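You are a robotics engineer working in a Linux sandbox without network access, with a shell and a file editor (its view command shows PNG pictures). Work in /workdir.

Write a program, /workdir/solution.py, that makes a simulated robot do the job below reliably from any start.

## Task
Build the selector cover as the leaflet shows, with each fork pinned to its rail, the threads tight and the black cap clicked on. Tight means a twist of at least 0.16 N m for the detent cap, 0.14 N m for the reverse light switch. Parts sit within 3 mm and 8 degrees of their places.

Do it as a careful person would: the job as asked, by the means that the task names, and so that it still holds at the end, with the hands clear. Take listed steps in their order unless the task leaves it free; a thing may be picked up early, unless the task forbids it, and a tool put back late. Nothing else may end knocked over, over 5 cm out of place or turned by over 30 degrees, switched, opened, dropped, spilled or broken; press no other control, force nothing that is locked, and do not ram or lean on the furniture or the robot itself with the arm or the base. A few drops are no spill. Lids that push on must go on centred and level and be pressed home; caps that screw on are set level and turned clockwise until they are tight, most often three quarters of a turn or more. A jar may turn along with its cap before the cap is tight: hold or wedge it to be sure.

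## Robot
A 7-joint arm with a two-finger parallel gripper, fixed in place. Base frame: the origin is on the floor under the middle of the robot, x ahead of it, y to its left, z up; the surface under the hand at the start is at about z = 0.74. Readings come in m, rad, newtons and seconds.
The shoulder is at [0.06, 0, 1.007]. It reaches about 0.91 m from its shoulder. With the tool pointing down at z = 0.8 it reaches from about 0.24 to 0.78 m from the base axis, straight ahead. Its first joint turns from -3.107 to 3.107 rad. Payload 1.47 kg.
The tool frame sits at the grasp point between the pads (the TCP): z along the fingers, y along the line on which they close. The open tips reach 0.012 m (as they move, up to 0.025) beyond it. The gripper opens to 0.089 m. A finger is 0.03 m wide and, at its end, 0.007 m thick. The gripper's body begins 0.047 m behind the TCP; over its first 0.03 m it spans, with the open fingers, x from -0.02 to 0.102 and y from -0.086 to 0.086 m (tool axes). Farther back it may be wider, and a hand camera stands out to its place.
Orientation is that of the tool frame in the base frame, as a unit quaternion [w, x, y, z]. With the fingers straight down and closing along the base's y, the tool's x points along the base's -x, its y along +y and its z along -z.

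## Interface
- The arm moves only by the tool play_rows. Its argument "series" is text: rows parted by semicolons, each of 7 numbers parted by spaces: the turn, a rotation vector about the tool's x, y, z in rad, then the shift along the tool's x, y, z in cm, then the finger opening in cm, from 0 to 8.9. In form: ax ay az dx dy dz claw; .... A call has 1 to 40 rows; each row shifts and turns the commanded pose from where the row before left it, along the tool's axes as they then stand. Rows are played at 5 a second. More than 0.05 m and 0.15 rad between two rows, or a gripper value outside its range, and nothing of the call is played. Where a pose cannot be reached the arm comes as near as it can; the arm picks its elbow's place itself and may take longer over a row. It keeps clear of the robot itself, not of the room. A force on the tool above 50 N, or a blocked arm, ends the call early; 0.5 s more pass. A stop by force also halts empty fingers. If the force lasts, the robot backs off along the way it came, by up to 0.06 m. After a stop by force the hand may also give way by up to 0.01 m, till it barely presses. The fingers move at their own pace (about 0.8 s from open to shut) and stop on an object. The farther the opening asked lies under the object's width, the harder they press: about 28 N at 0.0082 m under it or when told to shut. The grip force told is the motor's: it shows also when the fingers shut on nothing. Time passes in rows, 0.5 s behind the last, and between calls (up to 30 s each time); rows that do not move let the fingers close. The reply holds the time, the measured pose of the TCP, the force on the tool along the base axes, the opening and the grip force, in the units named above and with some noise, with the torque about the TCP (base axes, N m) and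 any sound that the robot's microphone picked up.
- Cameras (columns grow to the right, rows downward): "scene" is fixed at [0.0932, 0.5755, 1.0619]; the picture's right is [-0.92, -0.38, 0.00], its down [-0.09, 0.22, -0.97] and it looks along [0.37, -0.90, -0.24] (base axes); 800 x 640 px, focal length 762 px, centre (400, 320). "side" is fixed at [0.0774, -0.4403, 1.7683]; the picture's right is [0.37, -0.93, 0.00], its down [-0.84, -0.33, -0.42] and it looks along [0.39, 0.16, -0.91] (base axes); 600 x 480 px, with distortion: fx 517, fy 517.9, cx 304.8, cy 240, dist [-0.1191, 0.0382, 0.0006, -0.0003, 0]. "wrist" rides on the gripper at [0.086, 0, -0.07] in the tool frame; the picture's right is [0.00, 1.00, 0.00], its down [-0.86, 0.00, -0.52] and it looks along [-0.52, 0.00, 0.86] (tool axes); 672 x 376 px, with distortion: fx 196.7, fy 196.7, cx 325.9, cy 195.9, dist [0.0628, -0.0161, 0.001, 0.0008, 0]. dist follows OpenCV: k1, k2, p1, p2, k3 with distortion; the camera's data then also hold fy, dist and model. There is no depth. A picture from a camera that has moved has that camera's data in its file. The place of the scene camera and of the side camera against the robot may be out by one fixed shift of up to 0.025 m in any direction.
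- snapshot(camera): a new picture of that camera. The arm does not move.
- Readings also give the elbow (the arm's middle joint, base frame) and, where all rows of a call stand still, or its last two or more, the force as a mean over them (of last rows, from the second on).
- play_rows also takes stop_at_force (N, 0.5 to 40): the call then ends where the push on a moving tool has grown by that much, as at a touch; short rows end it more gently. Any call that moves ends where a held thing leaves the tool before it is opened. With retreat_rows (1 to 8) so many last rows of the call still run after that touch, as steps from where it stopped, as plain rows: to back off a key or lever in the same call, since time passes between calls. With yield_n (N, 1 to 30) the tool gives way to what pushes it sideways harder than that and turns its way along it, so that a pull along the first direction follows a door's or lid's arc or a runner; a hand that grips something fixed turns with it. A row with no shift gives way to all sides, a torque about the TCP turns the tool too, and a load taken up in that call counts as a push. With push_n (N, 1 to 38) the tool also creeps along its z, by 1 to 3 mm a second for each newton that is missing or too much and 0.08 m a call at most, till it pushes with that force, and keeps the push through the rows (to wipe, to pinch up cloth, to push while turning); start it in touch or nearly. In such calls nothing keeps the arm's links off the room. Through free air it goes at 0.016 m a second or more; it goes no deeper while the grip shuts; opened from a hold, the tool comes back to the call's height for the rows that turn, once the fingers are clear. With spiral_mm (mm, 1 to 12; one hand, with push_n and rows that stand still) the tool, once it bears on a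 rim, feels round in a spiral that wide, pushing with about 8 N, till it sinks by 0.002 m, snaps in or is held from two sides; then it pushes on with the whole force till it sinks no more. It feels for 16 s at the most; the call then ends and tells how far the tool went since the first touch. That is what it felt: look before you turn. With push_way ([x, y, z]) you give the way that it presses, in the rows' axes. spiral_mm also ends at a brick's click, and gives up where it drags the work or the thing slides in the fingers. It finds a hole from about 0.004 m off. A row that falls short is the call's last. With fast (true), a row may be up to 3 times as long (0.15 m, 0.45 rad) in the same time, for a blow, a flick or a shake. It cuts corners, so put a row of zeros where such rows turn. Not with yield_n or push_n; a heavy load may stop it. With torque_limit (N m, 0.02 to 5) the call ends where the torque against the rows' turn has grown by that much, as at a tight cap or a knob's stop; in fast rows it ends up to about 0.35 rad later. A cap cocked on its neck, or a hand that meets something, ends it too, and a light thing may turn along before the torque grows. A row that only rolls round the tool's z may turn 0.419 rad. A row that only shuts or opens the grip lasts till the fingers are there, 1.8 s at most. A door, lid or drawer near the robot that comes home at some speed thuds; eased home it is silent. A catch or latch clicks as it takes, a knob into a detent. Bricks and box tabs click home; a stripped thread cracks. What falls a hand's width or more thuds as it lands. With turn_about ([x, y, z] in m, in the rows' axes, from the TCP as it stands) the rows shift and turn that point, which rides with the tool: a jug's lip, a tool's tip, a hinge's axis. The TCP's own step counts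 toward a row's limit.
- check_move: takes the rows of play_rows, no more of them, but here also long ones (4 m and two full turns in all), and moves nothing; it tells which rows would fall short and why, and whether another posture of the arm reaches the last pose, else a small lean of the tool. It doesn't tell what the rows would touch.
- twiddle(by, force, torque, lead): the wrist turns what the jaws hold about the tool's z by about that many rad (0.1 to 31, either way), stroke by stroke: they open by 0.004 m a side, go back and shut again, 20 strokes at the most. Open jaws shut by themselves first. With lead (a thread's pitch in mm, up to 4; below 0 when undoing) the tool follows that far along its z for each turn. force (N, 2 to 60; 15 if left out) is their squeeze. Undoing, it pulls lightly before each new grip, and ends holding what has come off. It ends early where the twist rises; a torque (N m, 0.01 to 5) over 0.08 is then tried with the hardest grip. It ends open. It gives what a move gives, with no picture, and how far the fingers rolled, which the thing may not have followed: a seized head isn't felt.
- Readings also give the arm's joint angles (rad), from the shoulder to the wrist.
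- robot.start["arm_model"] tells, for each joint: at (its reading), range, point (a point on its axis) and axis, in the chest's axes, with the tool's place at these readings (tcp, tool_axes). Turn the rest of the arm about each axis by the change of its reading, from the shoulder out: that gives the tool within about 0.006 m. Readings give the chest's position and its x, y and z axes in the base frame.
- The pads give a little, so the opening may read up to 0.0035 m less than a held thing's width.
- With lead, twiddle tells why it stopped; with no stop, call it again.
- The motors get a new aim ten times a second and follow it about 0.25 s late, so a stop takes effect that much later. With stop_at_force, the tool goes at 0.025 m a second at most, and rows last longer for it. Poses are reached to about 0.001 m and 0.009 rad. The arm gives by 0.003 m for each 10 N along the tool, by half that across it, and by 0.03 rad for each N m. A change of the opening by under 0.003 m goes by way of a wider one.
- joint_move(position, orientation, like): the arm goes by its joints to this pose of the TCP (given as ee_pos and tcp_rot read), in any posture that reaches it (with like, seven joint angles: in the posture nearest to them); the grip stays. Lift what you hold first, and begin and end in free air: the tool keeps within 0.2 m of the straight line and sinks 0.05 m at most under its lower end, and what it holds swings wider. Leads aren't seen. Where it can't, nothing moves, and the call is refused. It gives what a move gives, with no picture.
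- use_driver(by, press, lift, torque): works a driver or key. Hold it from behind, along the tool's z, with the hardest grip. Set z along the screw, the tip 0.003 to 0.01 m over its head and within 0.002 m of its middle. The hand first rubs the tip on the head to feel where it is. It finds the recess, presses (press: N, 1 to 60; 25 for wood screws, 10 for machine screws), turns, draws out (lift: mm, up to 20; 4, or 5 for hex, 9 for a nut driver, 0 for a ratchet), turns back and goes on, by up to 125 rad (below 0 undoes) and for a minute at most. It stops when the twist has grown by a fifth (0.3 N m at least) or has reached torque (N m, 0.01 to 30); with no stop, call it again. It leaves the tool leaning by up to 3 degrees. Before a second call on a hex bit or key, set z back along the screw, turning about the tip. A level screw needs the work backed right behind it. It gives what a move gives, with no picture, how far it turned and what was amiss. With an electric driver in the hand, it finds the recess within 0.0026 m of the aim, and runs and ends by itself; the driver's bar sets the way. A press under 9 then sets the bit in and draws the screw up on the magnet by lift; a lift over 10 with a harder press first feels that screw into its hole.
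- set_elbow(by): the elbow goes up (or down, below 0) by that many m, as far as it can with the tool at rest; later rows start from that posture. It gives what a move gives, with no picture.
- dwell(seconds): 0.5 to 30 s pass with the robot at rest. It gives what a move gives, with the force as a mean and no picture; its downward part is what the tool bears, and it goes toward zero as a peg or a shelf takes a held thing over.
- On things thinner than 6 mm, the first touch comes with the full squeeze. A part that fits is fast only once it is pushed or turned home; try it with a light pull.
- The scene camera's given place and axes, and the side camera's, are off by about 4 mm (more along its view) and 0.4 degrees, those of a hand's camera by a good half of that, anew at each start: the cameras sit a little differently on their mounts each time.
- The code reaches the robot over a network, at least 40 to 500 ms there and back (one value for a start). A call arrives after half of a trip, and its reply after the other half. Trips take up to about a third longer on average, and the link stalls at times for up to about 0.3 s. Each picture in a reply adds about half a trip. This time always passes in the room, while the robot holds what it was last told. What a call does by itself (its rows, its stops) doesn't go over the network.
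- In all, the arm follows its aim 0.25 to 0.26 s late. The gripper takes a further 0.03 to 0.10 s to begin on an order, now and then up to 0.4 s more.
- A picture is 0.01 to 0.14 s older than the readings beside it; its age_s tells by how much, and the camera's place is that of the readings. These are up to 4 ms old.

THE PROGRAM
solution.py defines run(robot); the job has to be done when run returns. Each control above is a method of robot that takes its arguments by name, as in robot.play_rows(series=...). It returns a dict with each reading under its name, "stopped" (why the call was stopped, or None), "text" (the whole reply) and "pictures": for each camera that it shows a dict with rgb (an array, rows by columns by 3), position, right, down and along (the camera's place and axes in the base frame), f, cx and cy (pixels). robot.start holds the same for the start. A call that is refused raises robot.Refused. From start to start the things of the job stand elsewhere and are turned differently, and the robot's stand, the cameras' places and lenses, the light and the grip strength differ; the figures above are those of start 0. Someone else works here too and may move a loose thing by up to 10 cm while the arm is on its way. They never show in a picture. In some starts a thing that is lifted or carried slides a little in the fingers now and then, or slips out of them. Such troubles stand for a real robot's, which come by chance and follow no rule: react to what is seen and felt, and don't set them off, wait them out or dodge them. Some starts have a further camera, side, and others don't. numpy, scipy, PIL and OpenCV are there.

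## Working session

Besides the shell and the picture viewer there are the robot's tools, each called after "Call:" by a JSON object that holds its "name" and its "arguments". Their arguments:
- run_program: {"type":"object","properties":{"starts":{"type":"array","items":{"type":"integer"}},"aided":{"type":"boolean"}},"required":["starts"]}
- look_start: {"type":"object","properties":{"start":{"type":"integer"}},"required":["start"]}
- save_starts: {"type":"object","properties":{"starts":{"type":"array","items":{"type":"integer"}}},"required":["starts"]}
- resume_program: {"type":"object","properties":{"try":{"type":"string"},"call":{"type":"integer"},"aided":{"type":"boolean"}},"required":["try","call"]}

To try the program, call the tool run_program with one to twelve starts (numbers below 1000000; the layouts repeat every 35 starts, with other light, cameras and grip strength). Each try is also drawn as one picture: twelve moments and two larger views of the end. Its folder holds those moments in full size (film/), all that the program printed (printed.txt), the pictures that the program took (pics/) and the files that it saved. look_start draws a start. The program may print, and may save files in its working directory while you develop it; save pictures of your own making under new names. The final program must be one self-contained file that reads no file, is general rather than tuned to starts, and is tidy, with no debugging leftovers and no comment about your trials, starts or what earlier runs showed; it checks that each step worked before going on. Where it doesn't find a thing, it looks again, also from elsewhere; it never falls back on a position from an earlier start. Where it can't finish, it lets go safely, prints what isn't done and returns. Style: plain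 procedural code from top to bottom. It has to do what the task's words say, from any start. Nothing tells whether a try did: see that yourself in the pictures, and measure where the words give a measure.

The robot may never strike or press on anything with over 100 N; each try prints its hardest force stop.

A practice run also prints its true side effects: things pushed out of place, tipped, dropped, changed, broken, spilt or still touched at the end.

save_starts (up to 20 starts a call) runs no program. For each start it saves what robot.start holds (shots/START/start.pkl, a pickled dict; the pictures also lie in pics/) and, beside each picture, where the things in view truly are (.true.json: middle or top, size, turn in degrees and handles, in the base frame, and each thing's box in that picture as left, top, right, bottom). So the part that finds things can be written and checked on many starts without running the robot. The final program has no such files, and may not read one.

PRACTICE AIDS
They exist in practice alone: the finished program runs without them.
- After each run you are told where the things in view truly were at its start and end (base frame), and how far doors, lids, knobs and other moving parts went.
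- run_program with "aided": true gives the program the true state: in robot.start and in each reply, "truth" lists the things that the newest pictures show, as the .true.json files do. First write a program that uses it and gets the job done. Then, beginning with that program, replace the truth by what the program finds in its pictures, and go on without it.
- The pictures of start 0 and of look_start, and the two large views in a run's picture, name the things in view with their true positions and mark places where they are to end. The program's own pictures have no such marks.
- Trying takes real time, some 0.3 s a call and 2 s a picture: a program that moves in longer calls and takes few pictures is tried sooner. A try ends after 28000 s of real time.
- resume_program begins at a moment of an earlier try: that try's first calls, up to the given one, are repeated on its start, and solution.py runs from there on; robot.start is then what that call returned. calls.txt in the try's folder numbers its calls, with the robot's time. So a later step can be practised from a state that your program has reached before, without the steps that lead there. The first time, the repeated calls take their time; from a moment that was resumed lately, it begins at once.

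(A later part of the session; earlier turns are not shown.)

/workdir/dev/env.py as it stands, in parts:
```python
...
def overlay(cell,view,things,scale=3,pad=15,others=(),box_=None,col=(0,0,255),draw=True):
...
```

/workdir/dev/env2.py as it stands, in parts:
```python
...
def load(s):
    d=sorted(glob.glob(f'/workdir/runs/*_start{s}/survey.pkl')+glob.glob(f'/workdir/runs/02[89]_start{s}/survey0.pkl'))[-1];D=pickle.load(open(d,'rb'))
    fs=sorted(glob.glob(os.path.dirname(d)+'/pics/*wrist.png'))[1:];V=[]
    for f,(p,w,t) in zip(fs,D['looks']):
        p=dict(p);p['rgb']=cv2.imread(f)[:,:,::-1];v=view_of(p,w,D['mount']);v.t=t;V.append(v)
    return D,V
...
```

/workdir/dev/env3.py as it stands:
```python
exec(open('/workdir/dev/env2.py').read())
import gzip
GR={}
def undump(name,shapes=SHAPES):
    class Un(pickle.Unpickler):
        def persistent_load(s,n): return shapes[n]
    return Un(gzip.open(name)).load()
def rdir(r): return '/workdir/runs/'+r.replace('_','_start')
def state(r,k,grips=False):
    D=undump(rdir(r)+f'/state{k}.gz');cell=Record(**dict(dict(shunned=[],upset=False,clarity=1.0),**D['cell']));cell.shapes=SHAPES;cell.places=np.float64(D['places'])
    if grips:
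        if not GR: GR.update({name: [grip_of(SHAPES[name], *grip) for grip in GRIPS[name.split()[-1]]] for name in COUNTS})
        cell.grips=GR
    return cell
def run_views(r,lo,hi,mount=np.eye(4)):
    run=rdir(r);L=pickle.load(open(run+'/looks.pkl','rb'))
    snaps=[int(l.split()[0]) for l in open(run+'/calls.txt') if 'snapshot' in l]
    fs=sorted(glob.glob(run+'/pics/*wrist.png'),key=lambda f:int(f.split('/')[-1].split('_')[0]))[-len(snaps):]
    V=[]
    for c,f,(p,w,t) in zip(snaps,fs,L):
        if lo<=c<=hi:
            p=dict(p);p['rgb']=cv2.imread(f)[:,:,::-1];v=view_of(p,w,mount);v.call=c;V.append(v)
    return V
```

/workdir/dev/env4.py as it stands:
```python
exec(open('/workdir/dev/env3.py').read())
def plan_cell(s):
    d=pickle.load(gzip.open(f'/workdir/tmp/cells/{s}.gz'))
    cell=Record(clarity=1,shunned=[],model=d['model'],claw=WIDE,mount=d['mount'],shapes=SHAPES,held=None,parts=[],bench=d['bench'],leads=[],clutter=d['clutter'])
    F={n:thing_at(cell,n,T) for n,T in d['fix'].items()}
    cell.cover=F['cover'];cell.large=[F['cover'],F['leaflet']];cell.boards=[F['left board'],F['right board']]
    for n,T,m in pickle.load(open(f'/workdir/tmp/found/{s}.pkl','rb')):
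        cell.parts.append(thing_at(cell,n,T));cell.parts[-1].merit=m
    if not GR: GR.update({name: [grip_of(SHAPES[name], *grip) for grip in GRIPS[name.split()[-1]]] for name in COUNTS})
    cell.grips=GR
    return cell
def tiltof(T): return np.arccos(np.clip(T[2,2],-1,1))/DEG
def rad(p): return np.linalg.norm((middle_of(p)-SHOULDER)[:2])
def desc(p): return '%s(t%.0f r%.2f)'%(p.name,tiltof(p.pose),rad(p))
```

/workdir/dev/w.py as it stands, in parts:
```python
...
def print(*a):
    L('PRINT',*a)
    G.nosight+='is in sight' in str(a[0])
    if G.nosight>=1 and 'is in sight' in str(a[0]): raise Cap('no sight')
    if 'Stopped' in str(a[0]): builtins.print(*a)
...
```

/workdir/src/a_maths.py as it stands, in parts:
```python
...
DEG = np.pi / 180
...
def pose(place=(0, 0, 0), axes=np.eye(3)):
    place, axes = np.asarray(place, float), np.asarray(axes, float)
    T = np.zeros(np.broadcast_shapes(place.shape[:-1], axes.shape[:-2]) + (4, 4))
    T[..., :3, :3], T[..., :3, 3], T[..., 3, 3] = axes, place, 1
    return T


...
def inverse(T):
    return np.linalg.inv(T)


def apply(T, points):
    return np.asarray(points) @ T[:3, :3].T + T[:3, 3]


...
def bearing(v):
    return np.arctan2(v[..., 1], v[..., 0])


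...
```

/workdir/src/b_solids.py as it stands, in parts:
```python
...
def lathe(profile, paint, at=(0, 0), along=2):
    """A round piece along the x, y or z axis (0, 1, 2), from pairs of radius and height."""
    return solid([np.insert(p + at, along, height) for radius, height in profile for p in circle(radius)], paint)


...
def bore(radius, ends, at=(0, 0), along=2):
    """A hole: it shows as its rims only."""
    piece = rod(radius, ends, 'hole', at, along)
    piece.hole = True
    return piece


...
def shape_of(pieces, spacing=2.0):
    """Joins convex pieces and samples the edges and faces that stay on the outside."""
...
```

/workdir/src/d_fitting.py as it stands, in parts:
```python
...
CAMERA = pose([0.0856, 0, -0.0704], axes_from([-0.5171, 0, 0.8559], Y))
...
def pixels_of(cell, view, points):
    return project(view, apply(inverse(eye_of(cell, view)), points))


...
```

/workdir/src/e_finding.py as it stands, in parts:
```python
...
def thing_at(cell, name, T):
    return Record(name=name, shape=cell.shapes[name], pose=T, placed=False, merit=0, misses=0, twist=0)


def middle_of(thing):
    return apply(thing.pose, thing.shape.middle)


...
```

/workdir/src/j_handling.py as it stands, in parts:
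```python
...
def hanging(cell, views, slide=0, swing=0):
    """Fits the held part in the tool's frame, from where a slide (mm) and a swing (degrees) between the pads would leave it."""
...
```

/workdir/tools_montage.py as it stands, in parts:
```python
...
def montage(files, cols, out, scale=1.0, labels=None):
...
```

View /workdir/tmp/a.png

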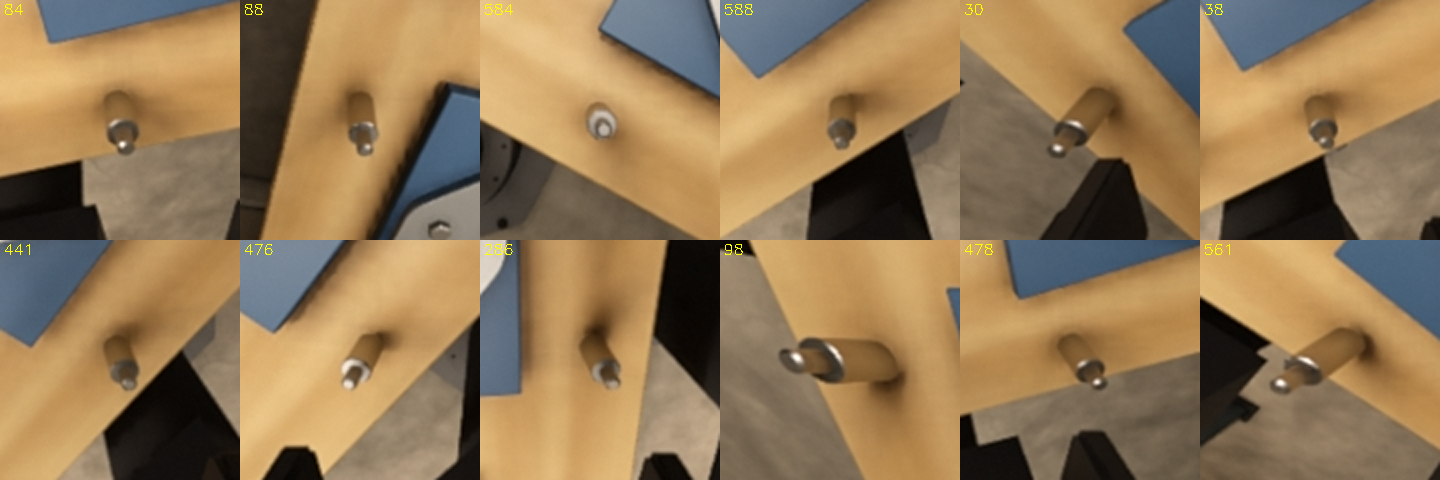

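```bash
cd /workdir && sed -i "s#glob.glob(f'/workdir/runs/02\[89\]_start{s}/survey0.pkl'))#glob.glob(f'/workdir/runs/02[89]_start{s}/survey0.pkl')+glob.glob(f'/workdir/runs/0[3-9]?_start{s}/survey0.pkl'))#" dev/env2.py && cat > tmp/q.py <<'EOF'
exec(open('/workdir/dev/env4.py').read())
for s in range(35):
    if not os.path.exists(f'/workdir/tmp/cells/{s}.gz'): continue
    c=plan_cell(s);B=inverse(c.bench)
    print(s,*[(apply(B,t.pose[:3,3])[:2]*1000).round() for t in c.boards+c.large],'yaw %.1f'%(bearing((B@c.boards[0].pose)[:3,0])/DEG),'%.1f'%(bearing((B@c.boards[1].pose)[:3,0])/DEG),'robot',(apply(B,0*X)[:2]*1000).round(),'min depth %.0f'%min(apply(B,middle_of(p))[1]*1000 for p in c.parts))
for r in (52,53,54,55,56,57,59,60,61,62):
    c=state('030_%d'%r,0);B=inverse(c.bench)
    print(r,*[(apply(B,t.pose[:3,3])[:2]*1000).round() for t in c.boards+c.large],'yaw %.1f'%(bearing((B@c.boards[0].pose)[:3,0])/DEG),'%.1f'%(bearing((B@c.boards[1].pose)[:3,0])/DEG),'robot',(apply(B,0*X)[:2]*1000).round(),'min depth %.0f'%min(apply(B,middle_of(p))[1]*1000 for p in c.parts))
EOF
python tmp/q.py
```

```text
0 [-275.  189.] [275. 189.] [  5. 274.] [-134.  456.] yaw 0.0 0.1 robot [-329. -251.] min depth 21
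1 [-275.  191.] [275. 191.] [ 14. 190.] [-106.  488.] yaw 0.0 0.0 robot [-230. -297.] min depth 14
2 [-273.  186.] [273. 188.] [ -9. 275.] [-94. 455.] yaw -1.5 -0.1 robot [-184. -399.] min depth 39
3 [-277.  196.] [277. 190.] [ 27. 265.] [ 36. 464.] yaw -1.5 -0.2 robot [-280. -347.] min depth 27
4 [-271.  190.] [271. 192.] [  5. 285.] [ 92. 440.] yaw 0.0 -2.0 robot [-175. -398.] min depth 24
5 [-278.  193.] [278. 189.] [ -4. 317.] [-56. 481.] yaw -1.0 -0.0 robot [  22. -398.] min depth 30
6 [-279.  204.] [279. 190.] [  5. 280.] [ 84. 473.] yaw -2.5 -0.2 robot [-227. -247.] min depth 17
7 [-275.  191.] [275. 191.] [ 21. 269.] [ 63. 474.] yaw 0.0 0.1 robot [ -29. -347.] min depth 21
8 [-269.  189.] [269. 177.] [  7. 279.] [ 47. 448.] yaw 0.0 2.8 robot [-173. -299.] min depth 38
9 [-280.  191.] [280. 191.] [  7. 140.] [-13. 458.] yaw 0.5 0.1 robot [-176. -347.] min depth 28
10 [-275.  191.] [275. 191.] [ 23. 256.] [-88. 452.] yaw -0.0 -0.0 robot [  70. -347.] min depth 43
11 [-275.  192.] [275. 190.] [ 47. 284.] [-83. 435.] yaw 1.0 -0.2 robot [-231. -246.] min depth 24
12 [-266.  194.] [266. 188.] [-19. 135.] [-89. 440.] yaw 1.0 0.2 robot [-239. -400.] min depth 16
13 [-281.  184.] [281. 190.] [  7. 279.] [-120.  457.] yaw -1.0 0.3 robot [-171. -350.] min depth 43
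14 [-275.  216.] [275. 190.] [-35. 269.] [-55. 489.] yaw -3.5 -0.1 robot [ -30. -348.] min depth 11
15 [-268.  200.] [268. 194.] [  4. 282.] [ 43. 497.] yaw 1.0 2.8 robot [-277. -246.] min depth 20
16 [-279.  194.] [279. 192.] [ 11. 280.] [ 60. 451.] yaw 2.5 0.2 robot [-126. -296.] min depth 38
17 [-275.  191.] [275. 191.] [ -7. 190.] [ 94. 391.] yaw 0.0 0.2 robot [  71. -347.] min depth 32
18 [-275.  191.] [275. 191.] [ -9. 319.] [ 56. 462.] yaw 0.0 -0.0 robot [ 270. -248.] min depth 17
19 [-260.  158.] [260. 200.] [ -3. 279.] [-89. 436.] yaw -1.0 -3.7 robot [-229. -350.] min depth 35
20 [-270.  191.] [270. 203.] [-13. 286.] [-37. 488.] yaw -0.0 1.4 robot [ -25. -347.] min depth 40
21 [-269.  179.] [269. 191.] [ 39. 268.] [-17. 485.] yaw 4.5 0.1 robot [ 166. -347.] min depth 35
22 [-275.  189.] [275. 189.] [ -0. 216.] [ 85. 465.] yaw 0.0 0.1 robot [-130. -249.] min depth 26
23 [-273.  187.] [273. 191.] [ 13. 153.] [-63. 488.] yaw -2.0 0.3 robot [  20. -297.] min depth 21
26 [-275.  192.] [275. 190.] [ 41. 297.] [-71. 461.] yaw -0.0 -0.2 robot [-133. -296.] min depth 48
27 [-275.  190.] [275. 192.] [ -6. 258.] [ 46. 484.] yaw -0.0 0.4 robot [-279. -248.] min depth 24
28 [-275.  191.] [275. 191.] [ 55. 292.] [-26. 453.] yaw -0.0 0.1 robot [-280. -348.] min depth 16
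29 [-279.  174.] [279. 192.] [ -0. 273.] [115. 445.] yaw 0.0 0.1 robot [-127. -346.] min depth 47
30 [-275.  189.] [275. 189.] [ 35. 224.] [-119.  443.] yaw -0.0 0.0 robot [-230. -299.] min depth 52
31 [-271.  200.] [271. 190.] [ -2. 277.] [-97. 430.] yaw 0.0 0.1 robot [-183. -349.] min depth 39
32 [-275.  191.] [275. 191.] [  1. 281.] [ 36. 421.] yaw -0.0 -0.0 robot [-181. -397.] min depth 58
33 [-275.  192.] [275. 190.] [  5. 325.] [ 26. 493.] yaw -0.0 -0.2 robot [-131. -297.] min depth 44
34 [-270.  186.] [270. 188.] [ -4. 279.] [ 34. 463.] yaw -1.0 -0.4 robot [-188. -247.] min depth 27
52 [-275.  189.] [275. 189.] [ -7. 188.] [ 94. 390.] yaw -0.0 0.3 robot [  71. -349.] min depth 30
53 [-275.  191.] [275. 191.] [ -9. 319.] [ 55. 465.] yaw 0.0 0.0 robot [ 271. -247.] min depth 17
54 [-261.  162.] [261. 200.] [ -3. 281.] [-87. 439.] yaw -1.5 -4.2 robot [-233. -346.] min depth 35
55 [-271.  189.] [271. 201.] [-13. 284.] [-38. 486.] yaw -0.0 1.5 robot [ -25. -349.] min depth 38
56 [-269.  179.] [269. 191.] [ 38. 268.] [-17. 484.] yaw 4.5 -0.0 robot [ 164. -347.] min depth 35
57 [-275.  192.] [275. 190.] [ -0. 218.] [ 85. 467.] yaw -0.0 -0.1 robot [-131. -247.] min depth 28
59 [-259.  173.] [259. 169.] [-17. 146.] [ 82. 407.] yaw -5.5 3.1 robot [-197. -297.] min depth -16
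60 [-270.  187.] [270. 191.] [-13. 265.] [-30. 416.] yaw 0.5 0.4 robot [-183. -399.] min depth 44
61 [-275.  192.] [275. 190.] [ 41. 297.] [-70. 461.] yaw -0.0 -0.3 robot [-131. -297.] min depth 48
62 [-275.  190.] [275. 192.] [ -6. 258.] [ 46. 484.] yaw -0.0 0.4 robot [-279. -248.] min depth 24
```

```bash
cd /workdir && sed -n '/=== STEP 14/,$p' runs/030_start61/log.txt | sed -E 's/ +/ /g' | cut -c1-190 | head -60; echo; sed -n '/=== STEP 6/,/=== STEP 7/p' runs/030_start62/log.txt | sed -E 's/ +/ /g' | cut -c1-190 | head -50
```

```text
986 1427 105 === STEP 14 breather
986 1427 105 locate breather
992 1434 105 locate -> <breather [376. 196. 740.] tilt 0 m0.51>
992 1434 107 next_move -> <plan c0.0 lift 0.0 hold [-0. -0. 26.14] r[ 147.67 -102.93 -0. ]>
992 1434 107 pick_up <breather [376. 196. 740.] tilt 0 m0.51> <plan c0.0 lift 0.0 hold [-0. -0. 26.14] r[ 147.67 -102.93 -0. ]>
999 1445 107 shut_on -> w 19.9 f 21 F [0.0, -0.3, 1.9]
1000 1447 108 lower_in step:breather <plan c0.0 lift 0.0 hold [-0. -0. 26.14] r[ 147.67 -102.93 -0. ]>
1004 1452 108 held d [ 0. -0. 0.7] sw -27.3 ev -16 alt +49 (1, -25) TRUE [ 0.4 0.1 -1. ] tilt 0 vs 27
1004 1452 108 PRINT breather: the breather has swung between the fingers
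1004 1452 108 recover
1005 1453 108 put_aside
1005 1453 109 set_down <plan c1.3 lift 3.8 hold [-2.9 -0.04 26.69] r[-132.15 92.12 -32.44]>
1009 1459 109 held d [-0.1 -0. -0.1] sw 0.0 ev 34 alt -1 (2.5,) TRUE [-0.6 0.3 -0.9] tilt 28 vs 0
1015 1468 109 STOP stopped in row 7: the force on the tool changed by as much a F [-0.3, -0.4, 0.6] left 3.2
1015 1468 109 feel -> True tool [ 146.55 -108.97 29.2 ] F [0.5 0.07 0.6 ]
1017 1470 109 locate breather
1026 1480 110 locate -> <breather [352. 279. 740.] tilt 0 m0.58>
1026 1480 112 next_move -> <plan c0.0 lift 0.0 hold [ 0. -0. 26.14] r[172.71 -50.7 0. ]>
1026 1480 112 pick_up <breather [352. 279. 740.] tilt 0 m0.58> <plan c0.0 lift 0.0 hold [ 0. -0. 26.14] r[172.71 -50.7 0. ]>
1033 1494 113 shut_on -> w 19.9 f 21 F [0.5, 0.0, 0.7]
1034 1495 113 lower_in step:breather <plan c0.0 lift 0.0 hold [ 0. -0. 26.14] r[172.71 -50.7 0. ]>
1038 1498 113 held d [ 0. -0. 1.2] sw -25.2 ev -7 alt +35 (1, -25) TRUE [ 0.6 0.2 -1.2] tilt 0 vs 25
1038 1498 113 PRINT breather: the breather has swung between the fingers
1038 1498 113 recover
1039 1499 113 put_aside
1039 1499 114 set_down <plan c0.9 lift 2.3 hold [-3.01 -0.01 27.94] r[-162.17 47.6 -36.49]>
1043 1506 114 held d [ 0. -0. 0.1] sw -0.1 ev 33 alt -1 (2.5,) TRUE [ 0.8 -0.3 -1.5] tilt 25 vs 0
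1048 1514 114 STOP stopped in row 8: the force on the tool changed by as much a F [-0.1, 0.8, 0.7] left 4.1
1048 1514 114 feel -> True tool [180.05 242.57 39.2 ] F [-0.5 -0.63 0.7 ]
1050 1517 114 locate breather
1059 1526 115 locate -> <breather [601. -3. 748.] tilt 2 m0.69>
1059 1526 116 next_move -> <plan c0.5 lift 0.0 hold [-0. -0. 29.64] r[ 74.09 -164.04 0. ]>
1059 1526 116 pick_up <breather [601. -3. 748.] tilt 2 m0.69> <plan c0.5 lift 0.0 hold [-0. -0. 29.64] r[ 74.09 -164.04 0. ]>
1066 1539 116 shut_on -> w 20.0 f 28 F [0.4, -0.1, 0.2]
1067 1541 116 lower_in step:breather <plan c0.5 lift 0.0 hold [-0. -0. 29.64] r[ 74.09 -164.04 0. ]>
1071 1544 117 held d [-0.7 -0. -0.3] sw -24.5 ev -10 alt +41 (1, -25) TRUE [ 1.2 0.3 -2.5] tilt 2 vs 24
1071 1544 117 PRINT breather: the breather has swung between the fingers
1071 1544 117 recover
1072 1545 117 put_aside
1072 1545 118 set_down <plan c0.7 lift 1.7 hold [-3.9 -0.01 28.04] r[-64.64 143.11 -14.06]>
1076 1550 118 held d [ 0.1 -0. 0.2] sw -0.0 ev 29 alt +0 (2.5,) TRUE [ 1. 0.2 -2.6] tilt 27 vs 0
1081 1557 118 STOP stopped in row 8: the force on the tool changed by as much a F [-0.8, 0.1, 1.0] left 2.4
1081 1557 118 feel -> True tool [167.1 250.31 38.9 ] F [ 0.49 -0.64 1. ]
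1083 1560 118 locate breather
1091 1568 120 locate -> <breather [596. -7. 749.] tilt 4 m0.70>
1091 1568 121 next_move -> <plan c0.3 lift 0.0 hold [ 5. -0. 28.14] r[162.33 -77.78 -0. ]>
1091 1568 121 pick_up <breather [596. -7. 749.] tilt 4 m0.70> <plan c0.3 lift 0.0 hold [ 5. -0. 28.14] r[162.33 -77.78 -0. ]>
1095 1580 121 shut_on -> w 20.1 f 21 F [-0.9, 0.2, -0.1]
1096 1581 121 lower_in step:breather <plan c0.3 lift 0.0 hold [ 5. -0. 28.14] r[162.33 -77.78 -0. ]>
1100 1587 122 held d [ 0.1 -0. 0.1] sw 0.0 ev -7 alt +32 (1, -70) TRUE [-0.5 0. -1.1] tilt 4 vs 0
1103 1594 122 STOP stopped in row 15: the force on the tool changed by as much F [-0.4, -0.5, 1.6] left 1.2
1103 1594 122 feel -> True tool [ 93.82 -34.21 54.3 ] F [0.64 0.07 1.6 ]
1114 1605 122 cover moved [-0.03 -0.58 0. ] r[-0. -0. -0.04]
1114 1605 122 inspect -> [ 0.2 0.24 -1.18] r[ -0.34 -0.45 -81.59]
1114 1605 122 press_home step:breather <breather [451. 262. 766.] tilt 1 m0.70> [451. 262. 767.] tilt 0
1114 1605 122 poke <breather [451. 262. 766.] tilt 1 m0.70> [450.75 262.07 780.02] [ -0. -0. -1000.] -0.0012 22
1120 1612 122 HEARD ['heard: snap']
1120 1614 122 STOP stopped in row 9: the force on the tool changed by as much a F [-1.3, -0.3, 1.8] left 13.1
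1120 1614 122 feel -> True tool [ 88.05 -36.2 65.4 ] F [ 1.13 -0.72 1.8 ]
1122 1616 122 poke -> 0

401 609 65 === STEP 6 interlock
401 609 65 locate interlock
409 619 66 locate -> <interlock [-86. 564. 757.] tilt 90 m0.75>
409 619 66 next_move -> <plan c2.8 lift 0.0 hold [32.38 -0. 8.12] r[-47.79 -46.07 82.78]>
409 619 66 pick_up <interlock [-86. 564. 757.] tilt 90 m0.75> <plan c2.8 lift 0.0 hold [32.38 -0. 8.12] r[-47.79 -46.07 82.78]>
413 629 66 shut_on -> w 13.5 f 19 F [0.4, 0.7, -0.2]
414 630 66 lower_in step:interlock <plan c2.8 lift 0.0 hold [32.38 -0. 8.12] r[-47.79 -46.07 82.78]>
418 635 66 held d [-0.1 0.1 -0.1] sw 0.2 ev 34 alt -35 (1, -7) TRUE [ 0.4 -0. -0.2] tilt 0 vs 90
424 644 67 STOP stopped in row 15: the force on the tool changed by as much F [1.9, 0.5, -1.1] left 14.8
424 644 67 feel -> True tool [ 2.64 -52.99 74.1 ] F [ 1.77 0.84 -1.1 ]
425 646 67 wiggle -> True n1 [[2.7, -53.3, 70.4, 4.5, 0.5, 0.4]]
426 647 67 STOP stopped in row 4: the force on the tool changed by as much a F [3.0, 0.3, 0.3] left 9.1
426 647 67 feel -> True tool [ 2.61 -53.4 69.9 ] F [2.89 0.85 0.3 ]
441 668 67 wiggle -> False n15 [[2.3, -53.5, 70.2, 3.0, 3.6, 3.1]]
448 674 67 held d [ 0.1 0. -0. ] sw -0.1 ev 34 alt -27 (2.5,) TRUE [-0.1 -0.1 -0.1] tilt 1 vs 90
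451 681 67 STOP stopped in row 22: the force on the tool changed by as much F [0.6, 0.1, 0.0] left 8.0
451 681 67 feel -> True tool [ 3.56 -53.11 69.4 ] F [0.57 0.21 0. ]
466 702 67 wiggle -> False n15 [[3.9, -52.7, 69.2, -0.3, 1.3, 1.9]]
472 706 67 held d [ 0. 0. -0.] sw 0.0 ev 35 alt -31 (1, -7) TRUE [ 0.4 0. -0.4] tilt 0 vs 90
478 715 67 STOP stopped in row 20: the force on the tool changed by as much F [0.3, 0.2, 0.2] left 9.3
478 715 67 feel -> True tool [ 3.74 -52.99 69.6 ] F [0.26 0.25 0.2 ]
493 736 67 wiggle -> False n15 [[3.6, -53.5, 69.2, 2.5, 2.1, 3.0]]
493 736 67 PRINT interlock: the interlock does not go into its seat
493 736 67 recover
494 738 67 put_aside
494 738 68 set_down <plan c0.4 lift 0.0 hold [32.38 0.15 7.84] r[-47.52 -45.96 82.92]>
500 747 69 held d [-0. -0. 0.] sw 0.0 ev 82 alt -73 (1, -7) TRUE [ 0.2 0.6 -0.6] tilt 0 vs 90
504 755 69 STOP stopped in row 7: the force on the tool changed by as much a F [0.2, 0.2, 0.4] left 3.7
504 755 69 feel -> True tool [ 93.5 -168.06 30.2 ] F [0.16 0.23 0.4 ]
506 758 69 locate interlock
514 767 69 locate -> <interlock [309. 328. 747.] tilt 90 m0.72>
514 767 69 next_move -> <plan c0.2 lift 0.0 hold [27. -0. 20.12] r[-70.61 -68.42 70.61]>
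514 767 69 pick_up <interlock [309. 328. 747.] tilt 90 m0.72> <plan c0.2 lift 0.0 hold [27. -0. 20.12] r[-70.61 -68.42 70.61]>
521 778 70 shut_on -> w 13.4 f 19 F [0.5, 0.8, 1.3]
522 780 70 lower_in step:interlock <plan c0.2 lift 0.0 hold [27. -0. 20.12] r[-70.61 -68.42 70.61]>
526 783 70 held d [-0.8 0. -0.7] sw 0.4 ev 55 alt -22 (1, 7) TRUE [ 0. -0.7 0.5] tilt 1 vs 90
532 794 70 STOP stopped in row 25: the force on the tool changed by as much F [-1.0, -0.1, 0.3] left 2.8
532 794 70 feel -> True tool [ -1.06 -53.43 60.3 ] F [-0.96 -0.29 0.3 ]
541 803 71 inspect -> [-0.27 -0.71 -0.24] r[-0.32 0.12 91.41]
541 803 71 press_home step:interlock <interlock [236. 458. 780.] tilt 90 m0.72> [236. 459. 780.] tilt 90
541 803 71 press_home -> True
541 803 71 === STEP 7 plunger
```

```bash
cd /workdir && cat > tmp/q.py <<'EOF'
exec(open('/workdir/dev/env4.py').read())
ims=[];lab=[]
for r in ('030_61','030_52','030_53','030_57'):
    cell=state(r,0);H=[h for h in pickle.load(open(rdir(r)+'/held.pkl','rb')) if h['name']=='breather']
    for h in H[:1]:
        V=run_views(r,h['call']-3,h['call'],cell.mount)
        for v in V[-2:]:
            v=Record(**vars(v)|{'stated':CAMERA})
            for k in ('before','after'):
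                t=thing_at(cell,'breather',h[k]);px=pixels_of(cell,v,middle_of(t));x,y=(px-45).astype(int)
                ims.append(overlay(cell,v,[t],4,box_=(x,y,x+90,y+90)));lab.append(r+k)
montage(ims,4,'/workdir/tmp/a.png',labels=lab)
EOF
python tmp/q.py; grep -h "held d" runs/030_start*/log.txt | sed -E 's/ +/ /g; s/\[ /[/g' | awk '{for(i=1;i<=NF;i++) if($i=="alt" && $(i+1)+0>20) print}' | cut -c1-150
```

```text
550 912 84 held d [-0. 0. 0.1] sw 0.3 ev 68 alt +22 (2.5,) TRUE [-0.2 0.8 0.2] tilt 0 vs 0
228 362 61 held d [-0.7 -0. 1.2] sw -1.0 ev 73 alt +74 (1, -7) TRUE [-0.2 0.2 -1.4] tilt 0 vs 1
400 618 74 held d [0.1 -0. 0. ] sw 0.1 ev -0 alt +24 (2.5,) TRUE [0.2 -0.2 0.4] tilt 1 vs 0
430 662 79 held d [0. -0. 0.] sw -0.0 ev -11 alt +31 (1, -25) TRUE [-0.2 0.1 0. ] tilt 0 vs 0
460 706 82 held d [0.2 -0. 0.2] sw -0.0 ev -2 alt +21 (1, -37) TRUE [0. -0.7 -0.1] tilt 0 vs 0
760 1212 143 held d [0.6 -0. 3.4] sw -0.3 ev -36 alt +82 (2.5,) TRUE [-0.2 -0.1 0.7] tilt 1 vs 0
541 1089 107 held d [-2.1 0.1 1.8] sw 1.3 ev 47 alt +47 (2.5,) TRUE [2.5 0.3 -1.9] tilt 1 vs 1
489 808 88 held d [0.3 0. 0.3] sw -0.0 ev -4 alt +24 (1, -25) TRUE [0.4 -0.4 -0.9] tilt 1 vs 0
939 1522 112 held d [-0.2 0. -0.2] sw -0.0 ev -19 alt +32 (1, -25) TRUE [0.2 0.7 -1.9] tilt 0 vs 0
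897 1426 113 held d [-0.4 0. -0.3] sw 0.0 ev -2 alt +29 (1, 7) TRUE [0. -0.2 -0.6] tilt 0 vs 0
182 289 54 held d [-1. 0.1 4.4] sw 4.3 ev 63 alt +68 (1, 7) TRUE [1.2 0.2 -1.2] tilt 4 vs 4
366 573 78 held d [0.1 0. 0.1] sw -0.1 ev -11 alt +32 (2.5,) TRUE [0.7 1. 1.1] tilt 4 vs 0
572 859 98 held d [-0.9 0.1 3.3] sw 0.4 ev 21 alt +87 (1, -7) TRUE [1.1 -0.2 -0.7] tilt 0 vs 0
976 1460 132 held d [0.1 -0. 0.1] sw 0.0 ev -9 alt +31 (1, 7) TRUE [0. 0.4 -0.3] tilt 0 vs 0
133 264 49 held d [1.1 -0. 2. ] sw -4.8 ev -68 alt +182 (5,) TRUE [0.6 0.2 0.1] tilt 5 vs 5
554 800 84 held d [0.2 0. 0.2] sw -0.0 ev -4 alt +24 (1, -25) TRUE [0.3 -0.1 -0.8] tilt 1 vs 0
597 863 86 held d [-0. -0. 0.] sw 0.0 ev 1 alt +23 (1, -37) TRUE [0.2 0.7 -0.7] tilt 0 vs 0
1004 1452 108 held d [0. -0. 0.7] sw -27.3 ev -16 alt +49 (1, -25) TRUE [0.4 0.1 -1. ] tilt 0 vs 27
1038 1498 113 held d [0. -0. 1.2] sw -25.2 ev -7 alt +35 (1, -25) TRUE [0.6 0.2 -1.2] tilt 0 vs 25
1071 1544 117 held d [-0.7 -0. -0.3] sw -24.5 ev -10 alt +41 (1, -25) TRUE [1.2 0.3 -2.5] tilt 2 vs 24
1100 1587 122 held d [0.1 -0. 0.1] sw 0.0 ev -7 alt +32 (1, -70) TRUE [-0.5 0. -1.1] tilt 4 vs 0
590 878 76 held d [0.1 0. 0. ] sw 0.1 ev 17 alt +30 (1, -7) TRUE [0.8 0.4 0.7] tilt 0 vs 0
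```

View /workdir/tmp/a.png

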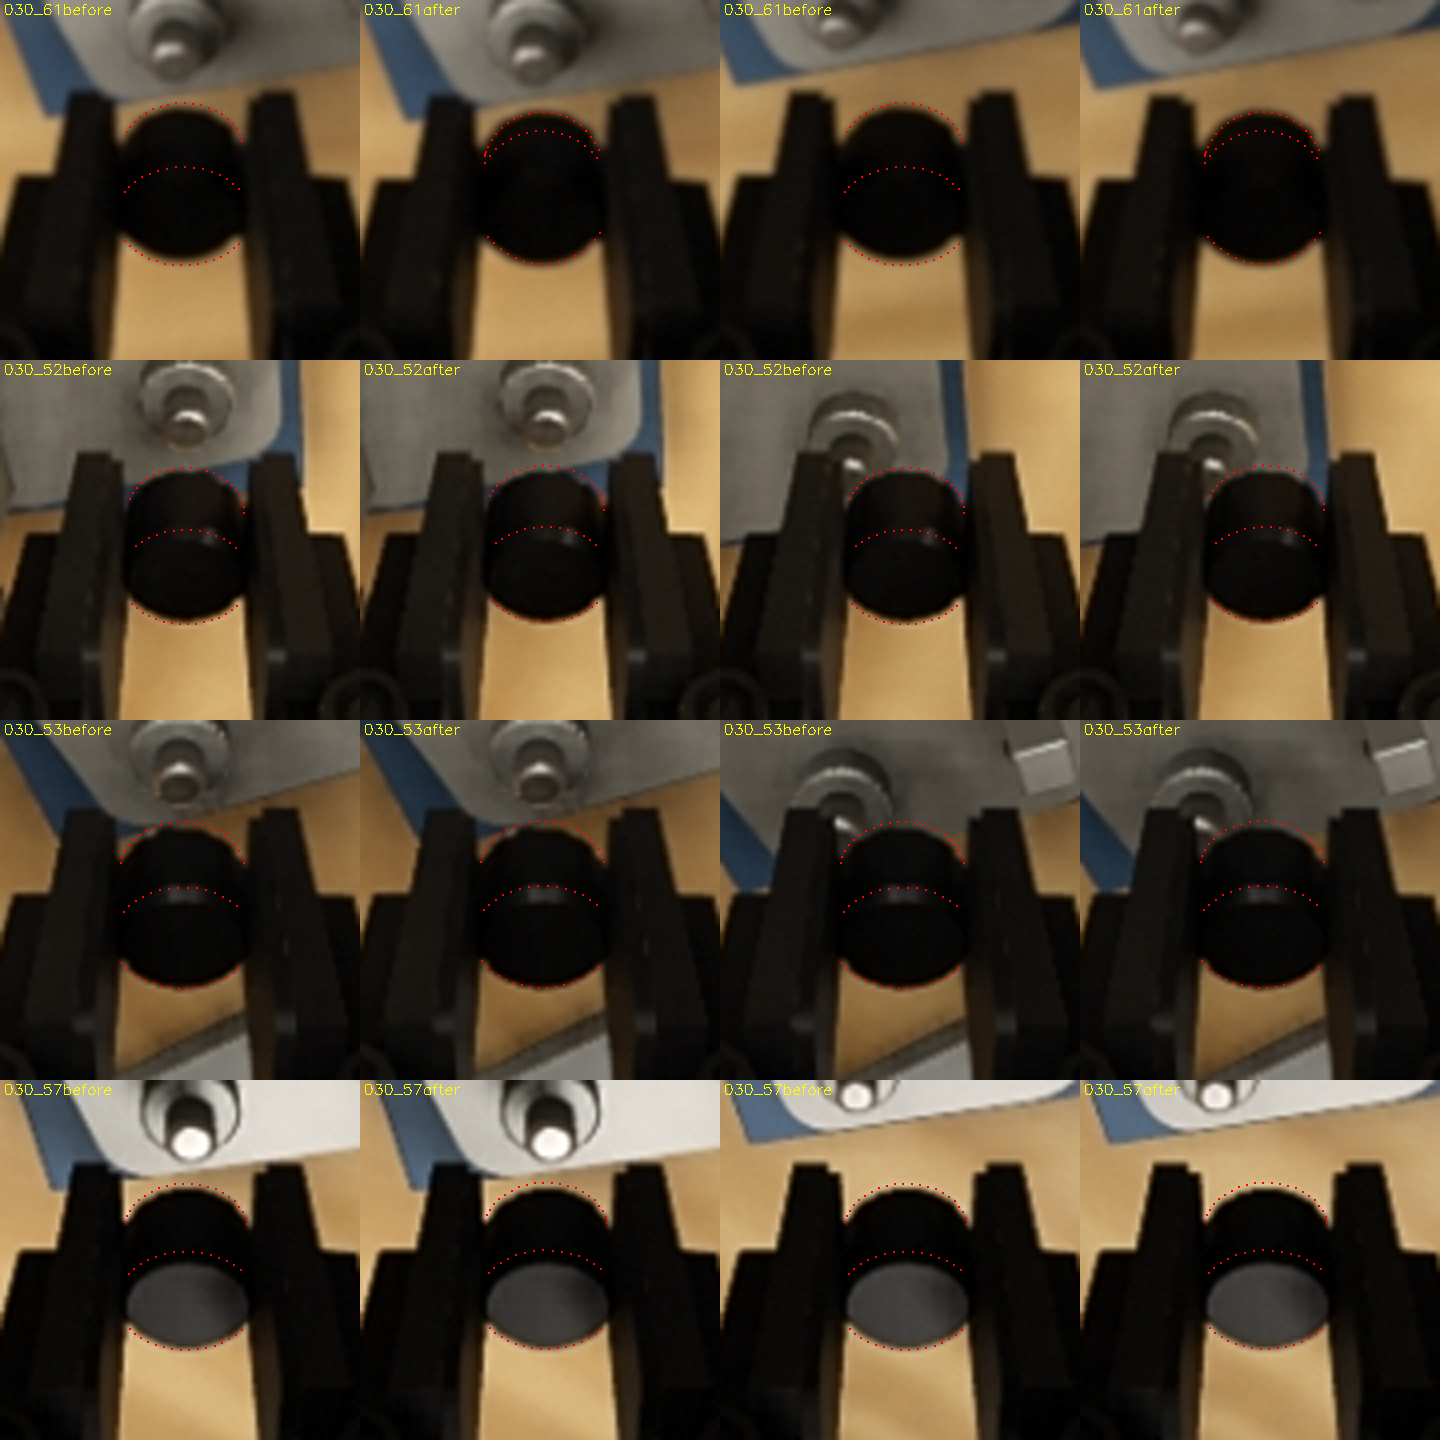

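```bash
cd /workdir && cat > tmp/q.py <<'EOF'
exec(open('/workdir/dev/env4.py').read())
S=[]
for r in ('030_61','030_52','030_53','030_54','030_55','030_56','030_57','030_62'):
    cell=state(r,0);H=[h for h in pickle.load(open(rdir(r)+'/held.pkl','rb')) if h['name']=='breather']
    h=H[0];V=run_views(r,h['call']-3,h['call'],cell.mount)[-2:]
    cell.tool=h['tool'];S.append((cell,V,h))
    if r=='030_61': print(h['truth'])
def test(sh):
    out=[]
    for cell,V,h in S:
        cell.shapes=dict(SHAPES,breather=sh);cell.held=thing_at(cell,'breather',None);cell.held.in_hand=h['before'];cell.held.width=h['width']
        st=hanging(cell,V);alt=max(hanging(cell,V,1,s).evidence for s in (-25,-37,25,-70))
        out.append((st.evidence,alt-st.evidence))
    return np.array(out)
for r,top,c,c2 in [(9.8,14.5,0,0),(9.5,14,0,0),(9.8,14,0,0),(9.5,13.5,0,0),(9.8,14,1,0),(9.5,14,1,0),(9.5,14,.6,0),(9.8,14,1.5,0),(9.8,14,1,1),(9.2,14,0,0),(9.8,13.5,1,0)]:
    prof=([(r-c2,0),(r,c2)] if c2 else [(r,0)])+([(r,top-c),(r-c,top)] if c else [(r,top)])
    o=test(shape_of([lathe(prof,'black'),bore(5.7,(0,10))],1.5));print(r,top,c,c2,o[:,0].round(),o[:,1].round())
for r,call in (('030_54',541),('030_53',228),('030_52',228),('030_54',228),('030_55',541)):
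    print(r,[(h['name'],h['call']) for h in pickle.load(open(rdir(r)+'/held.pkl','rb')) if h['call']==call])
EOF
python tmp/q.py
```

```text
{'name': 'breather cap', 'centre': [0.468, 0.256, 0.834], 'size': [0.02, 0.02, 0.015], 'yaw': 42.0, 'tilt': 0, 'foot_top_z': [0.827, 0.842]}
9.8 14.5 0 0 [-16.   1.   7.   3. -19.  -2.  -9. -inf] [49. 19. 11. 19. 32. 18. 28. nan]
9.5 14 0 0 [ -4.  23.  19.  17.   1.  18.  17. -inf] [ 36. -11. -10.  -0.  10.  -5.  -3.  nan]
9.8 14 0 0 [-12.   8.  10.   4. -20.   7.  -2. -inf] [44. 11.  7. 18. 31. 10. 20. nan]
9.5 13.5 0 0 [  6.  29.  27.  21.   4.  18.  22. -inf] [ 27. -14. -15.  -6.   4.  -6.  -8.  nan]
9.8 14 1 0 [ -6.  30.  30.  33.  35.  45.  41. -inf] [ 32. -14. -20. -12. -27. -34. -36.  nan]
9.5 14 1 0 [ 16.  33.  21.  12.  20.  34.  37. -inf] [ 10. -23. -19. -12. -32. -24. -24.  nan]
9.5 14 0.6 0 [  6.  28.  23.  24.  15.  34.  25. -inf] [ 27.  -8. -11.  -6. -16. -22. -20.  nan]
9.8 14 1.5 0 [  4.  38.  40.  28.   4.  27.  31. -inf] [ 13. -30. -40. -25. -13. -24. -23.  nan]
9.8 14 1 1 [ 19.  25.  25.  14.  -3.  30.  22. -inf] [  9.  -8. -17.  -0.  -2. -24. -18.  nan]
9.2 14 0 0 [ 16.  24.  17.  18.   2.  17.  19. -inf] [  8. -10. -15.  -9.   0.  -3.  -8.  nan]
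9.8 13.5 1 0 [  5.  28.  28.  17.  11.  37.  26. -inf] [ 21. -12. -20.  -2. -14. -28. -11.  nan]
030_54 [('cap', 541)]
030_53 [('rail', 228)]
030_52 []
030_54 []
030_55 []
```

```bash
cd /workdir && cat > dev/hv.py <<'EOF'
exec(open('/workdir/dev/env4.py').read())
ims=[];lab=[]
for a in sys.argv[1:]:
    r,call=a.split(':');cell=state(r,0)
    for h in [h for h in pickle.load(open(rdir(r)+'/held.pkl','rb')) if h['call']==int(call)]:
        V=run_views(r,h['call']-3,h['call'],cell.mount)
        for v in V[-2:]:
            v=Record(**vars(v)|{'stated':CAMERA})
            for k in ('before','after'):
                t=thing_at(cell,h['name'],h[k]);px=pixels_of(cell,v,middle_of(t));w=60 if h['name'] not in('rail','big fork','small fork') else 90;x,y=np.clip(px-w,0,[672-2*w,376-2*w]).astype(int)
                ims.append(overlay(cell,v,[t],180//w,box_=(x,y,x+2*w,y+2*w)));lab.append(a+k)
montage(ims,4,'/workdir/tmp/a.png',labels=lab)
EOF
python dev/hv.py 030_54:541 030_53:228
```

```text
(no output)
```

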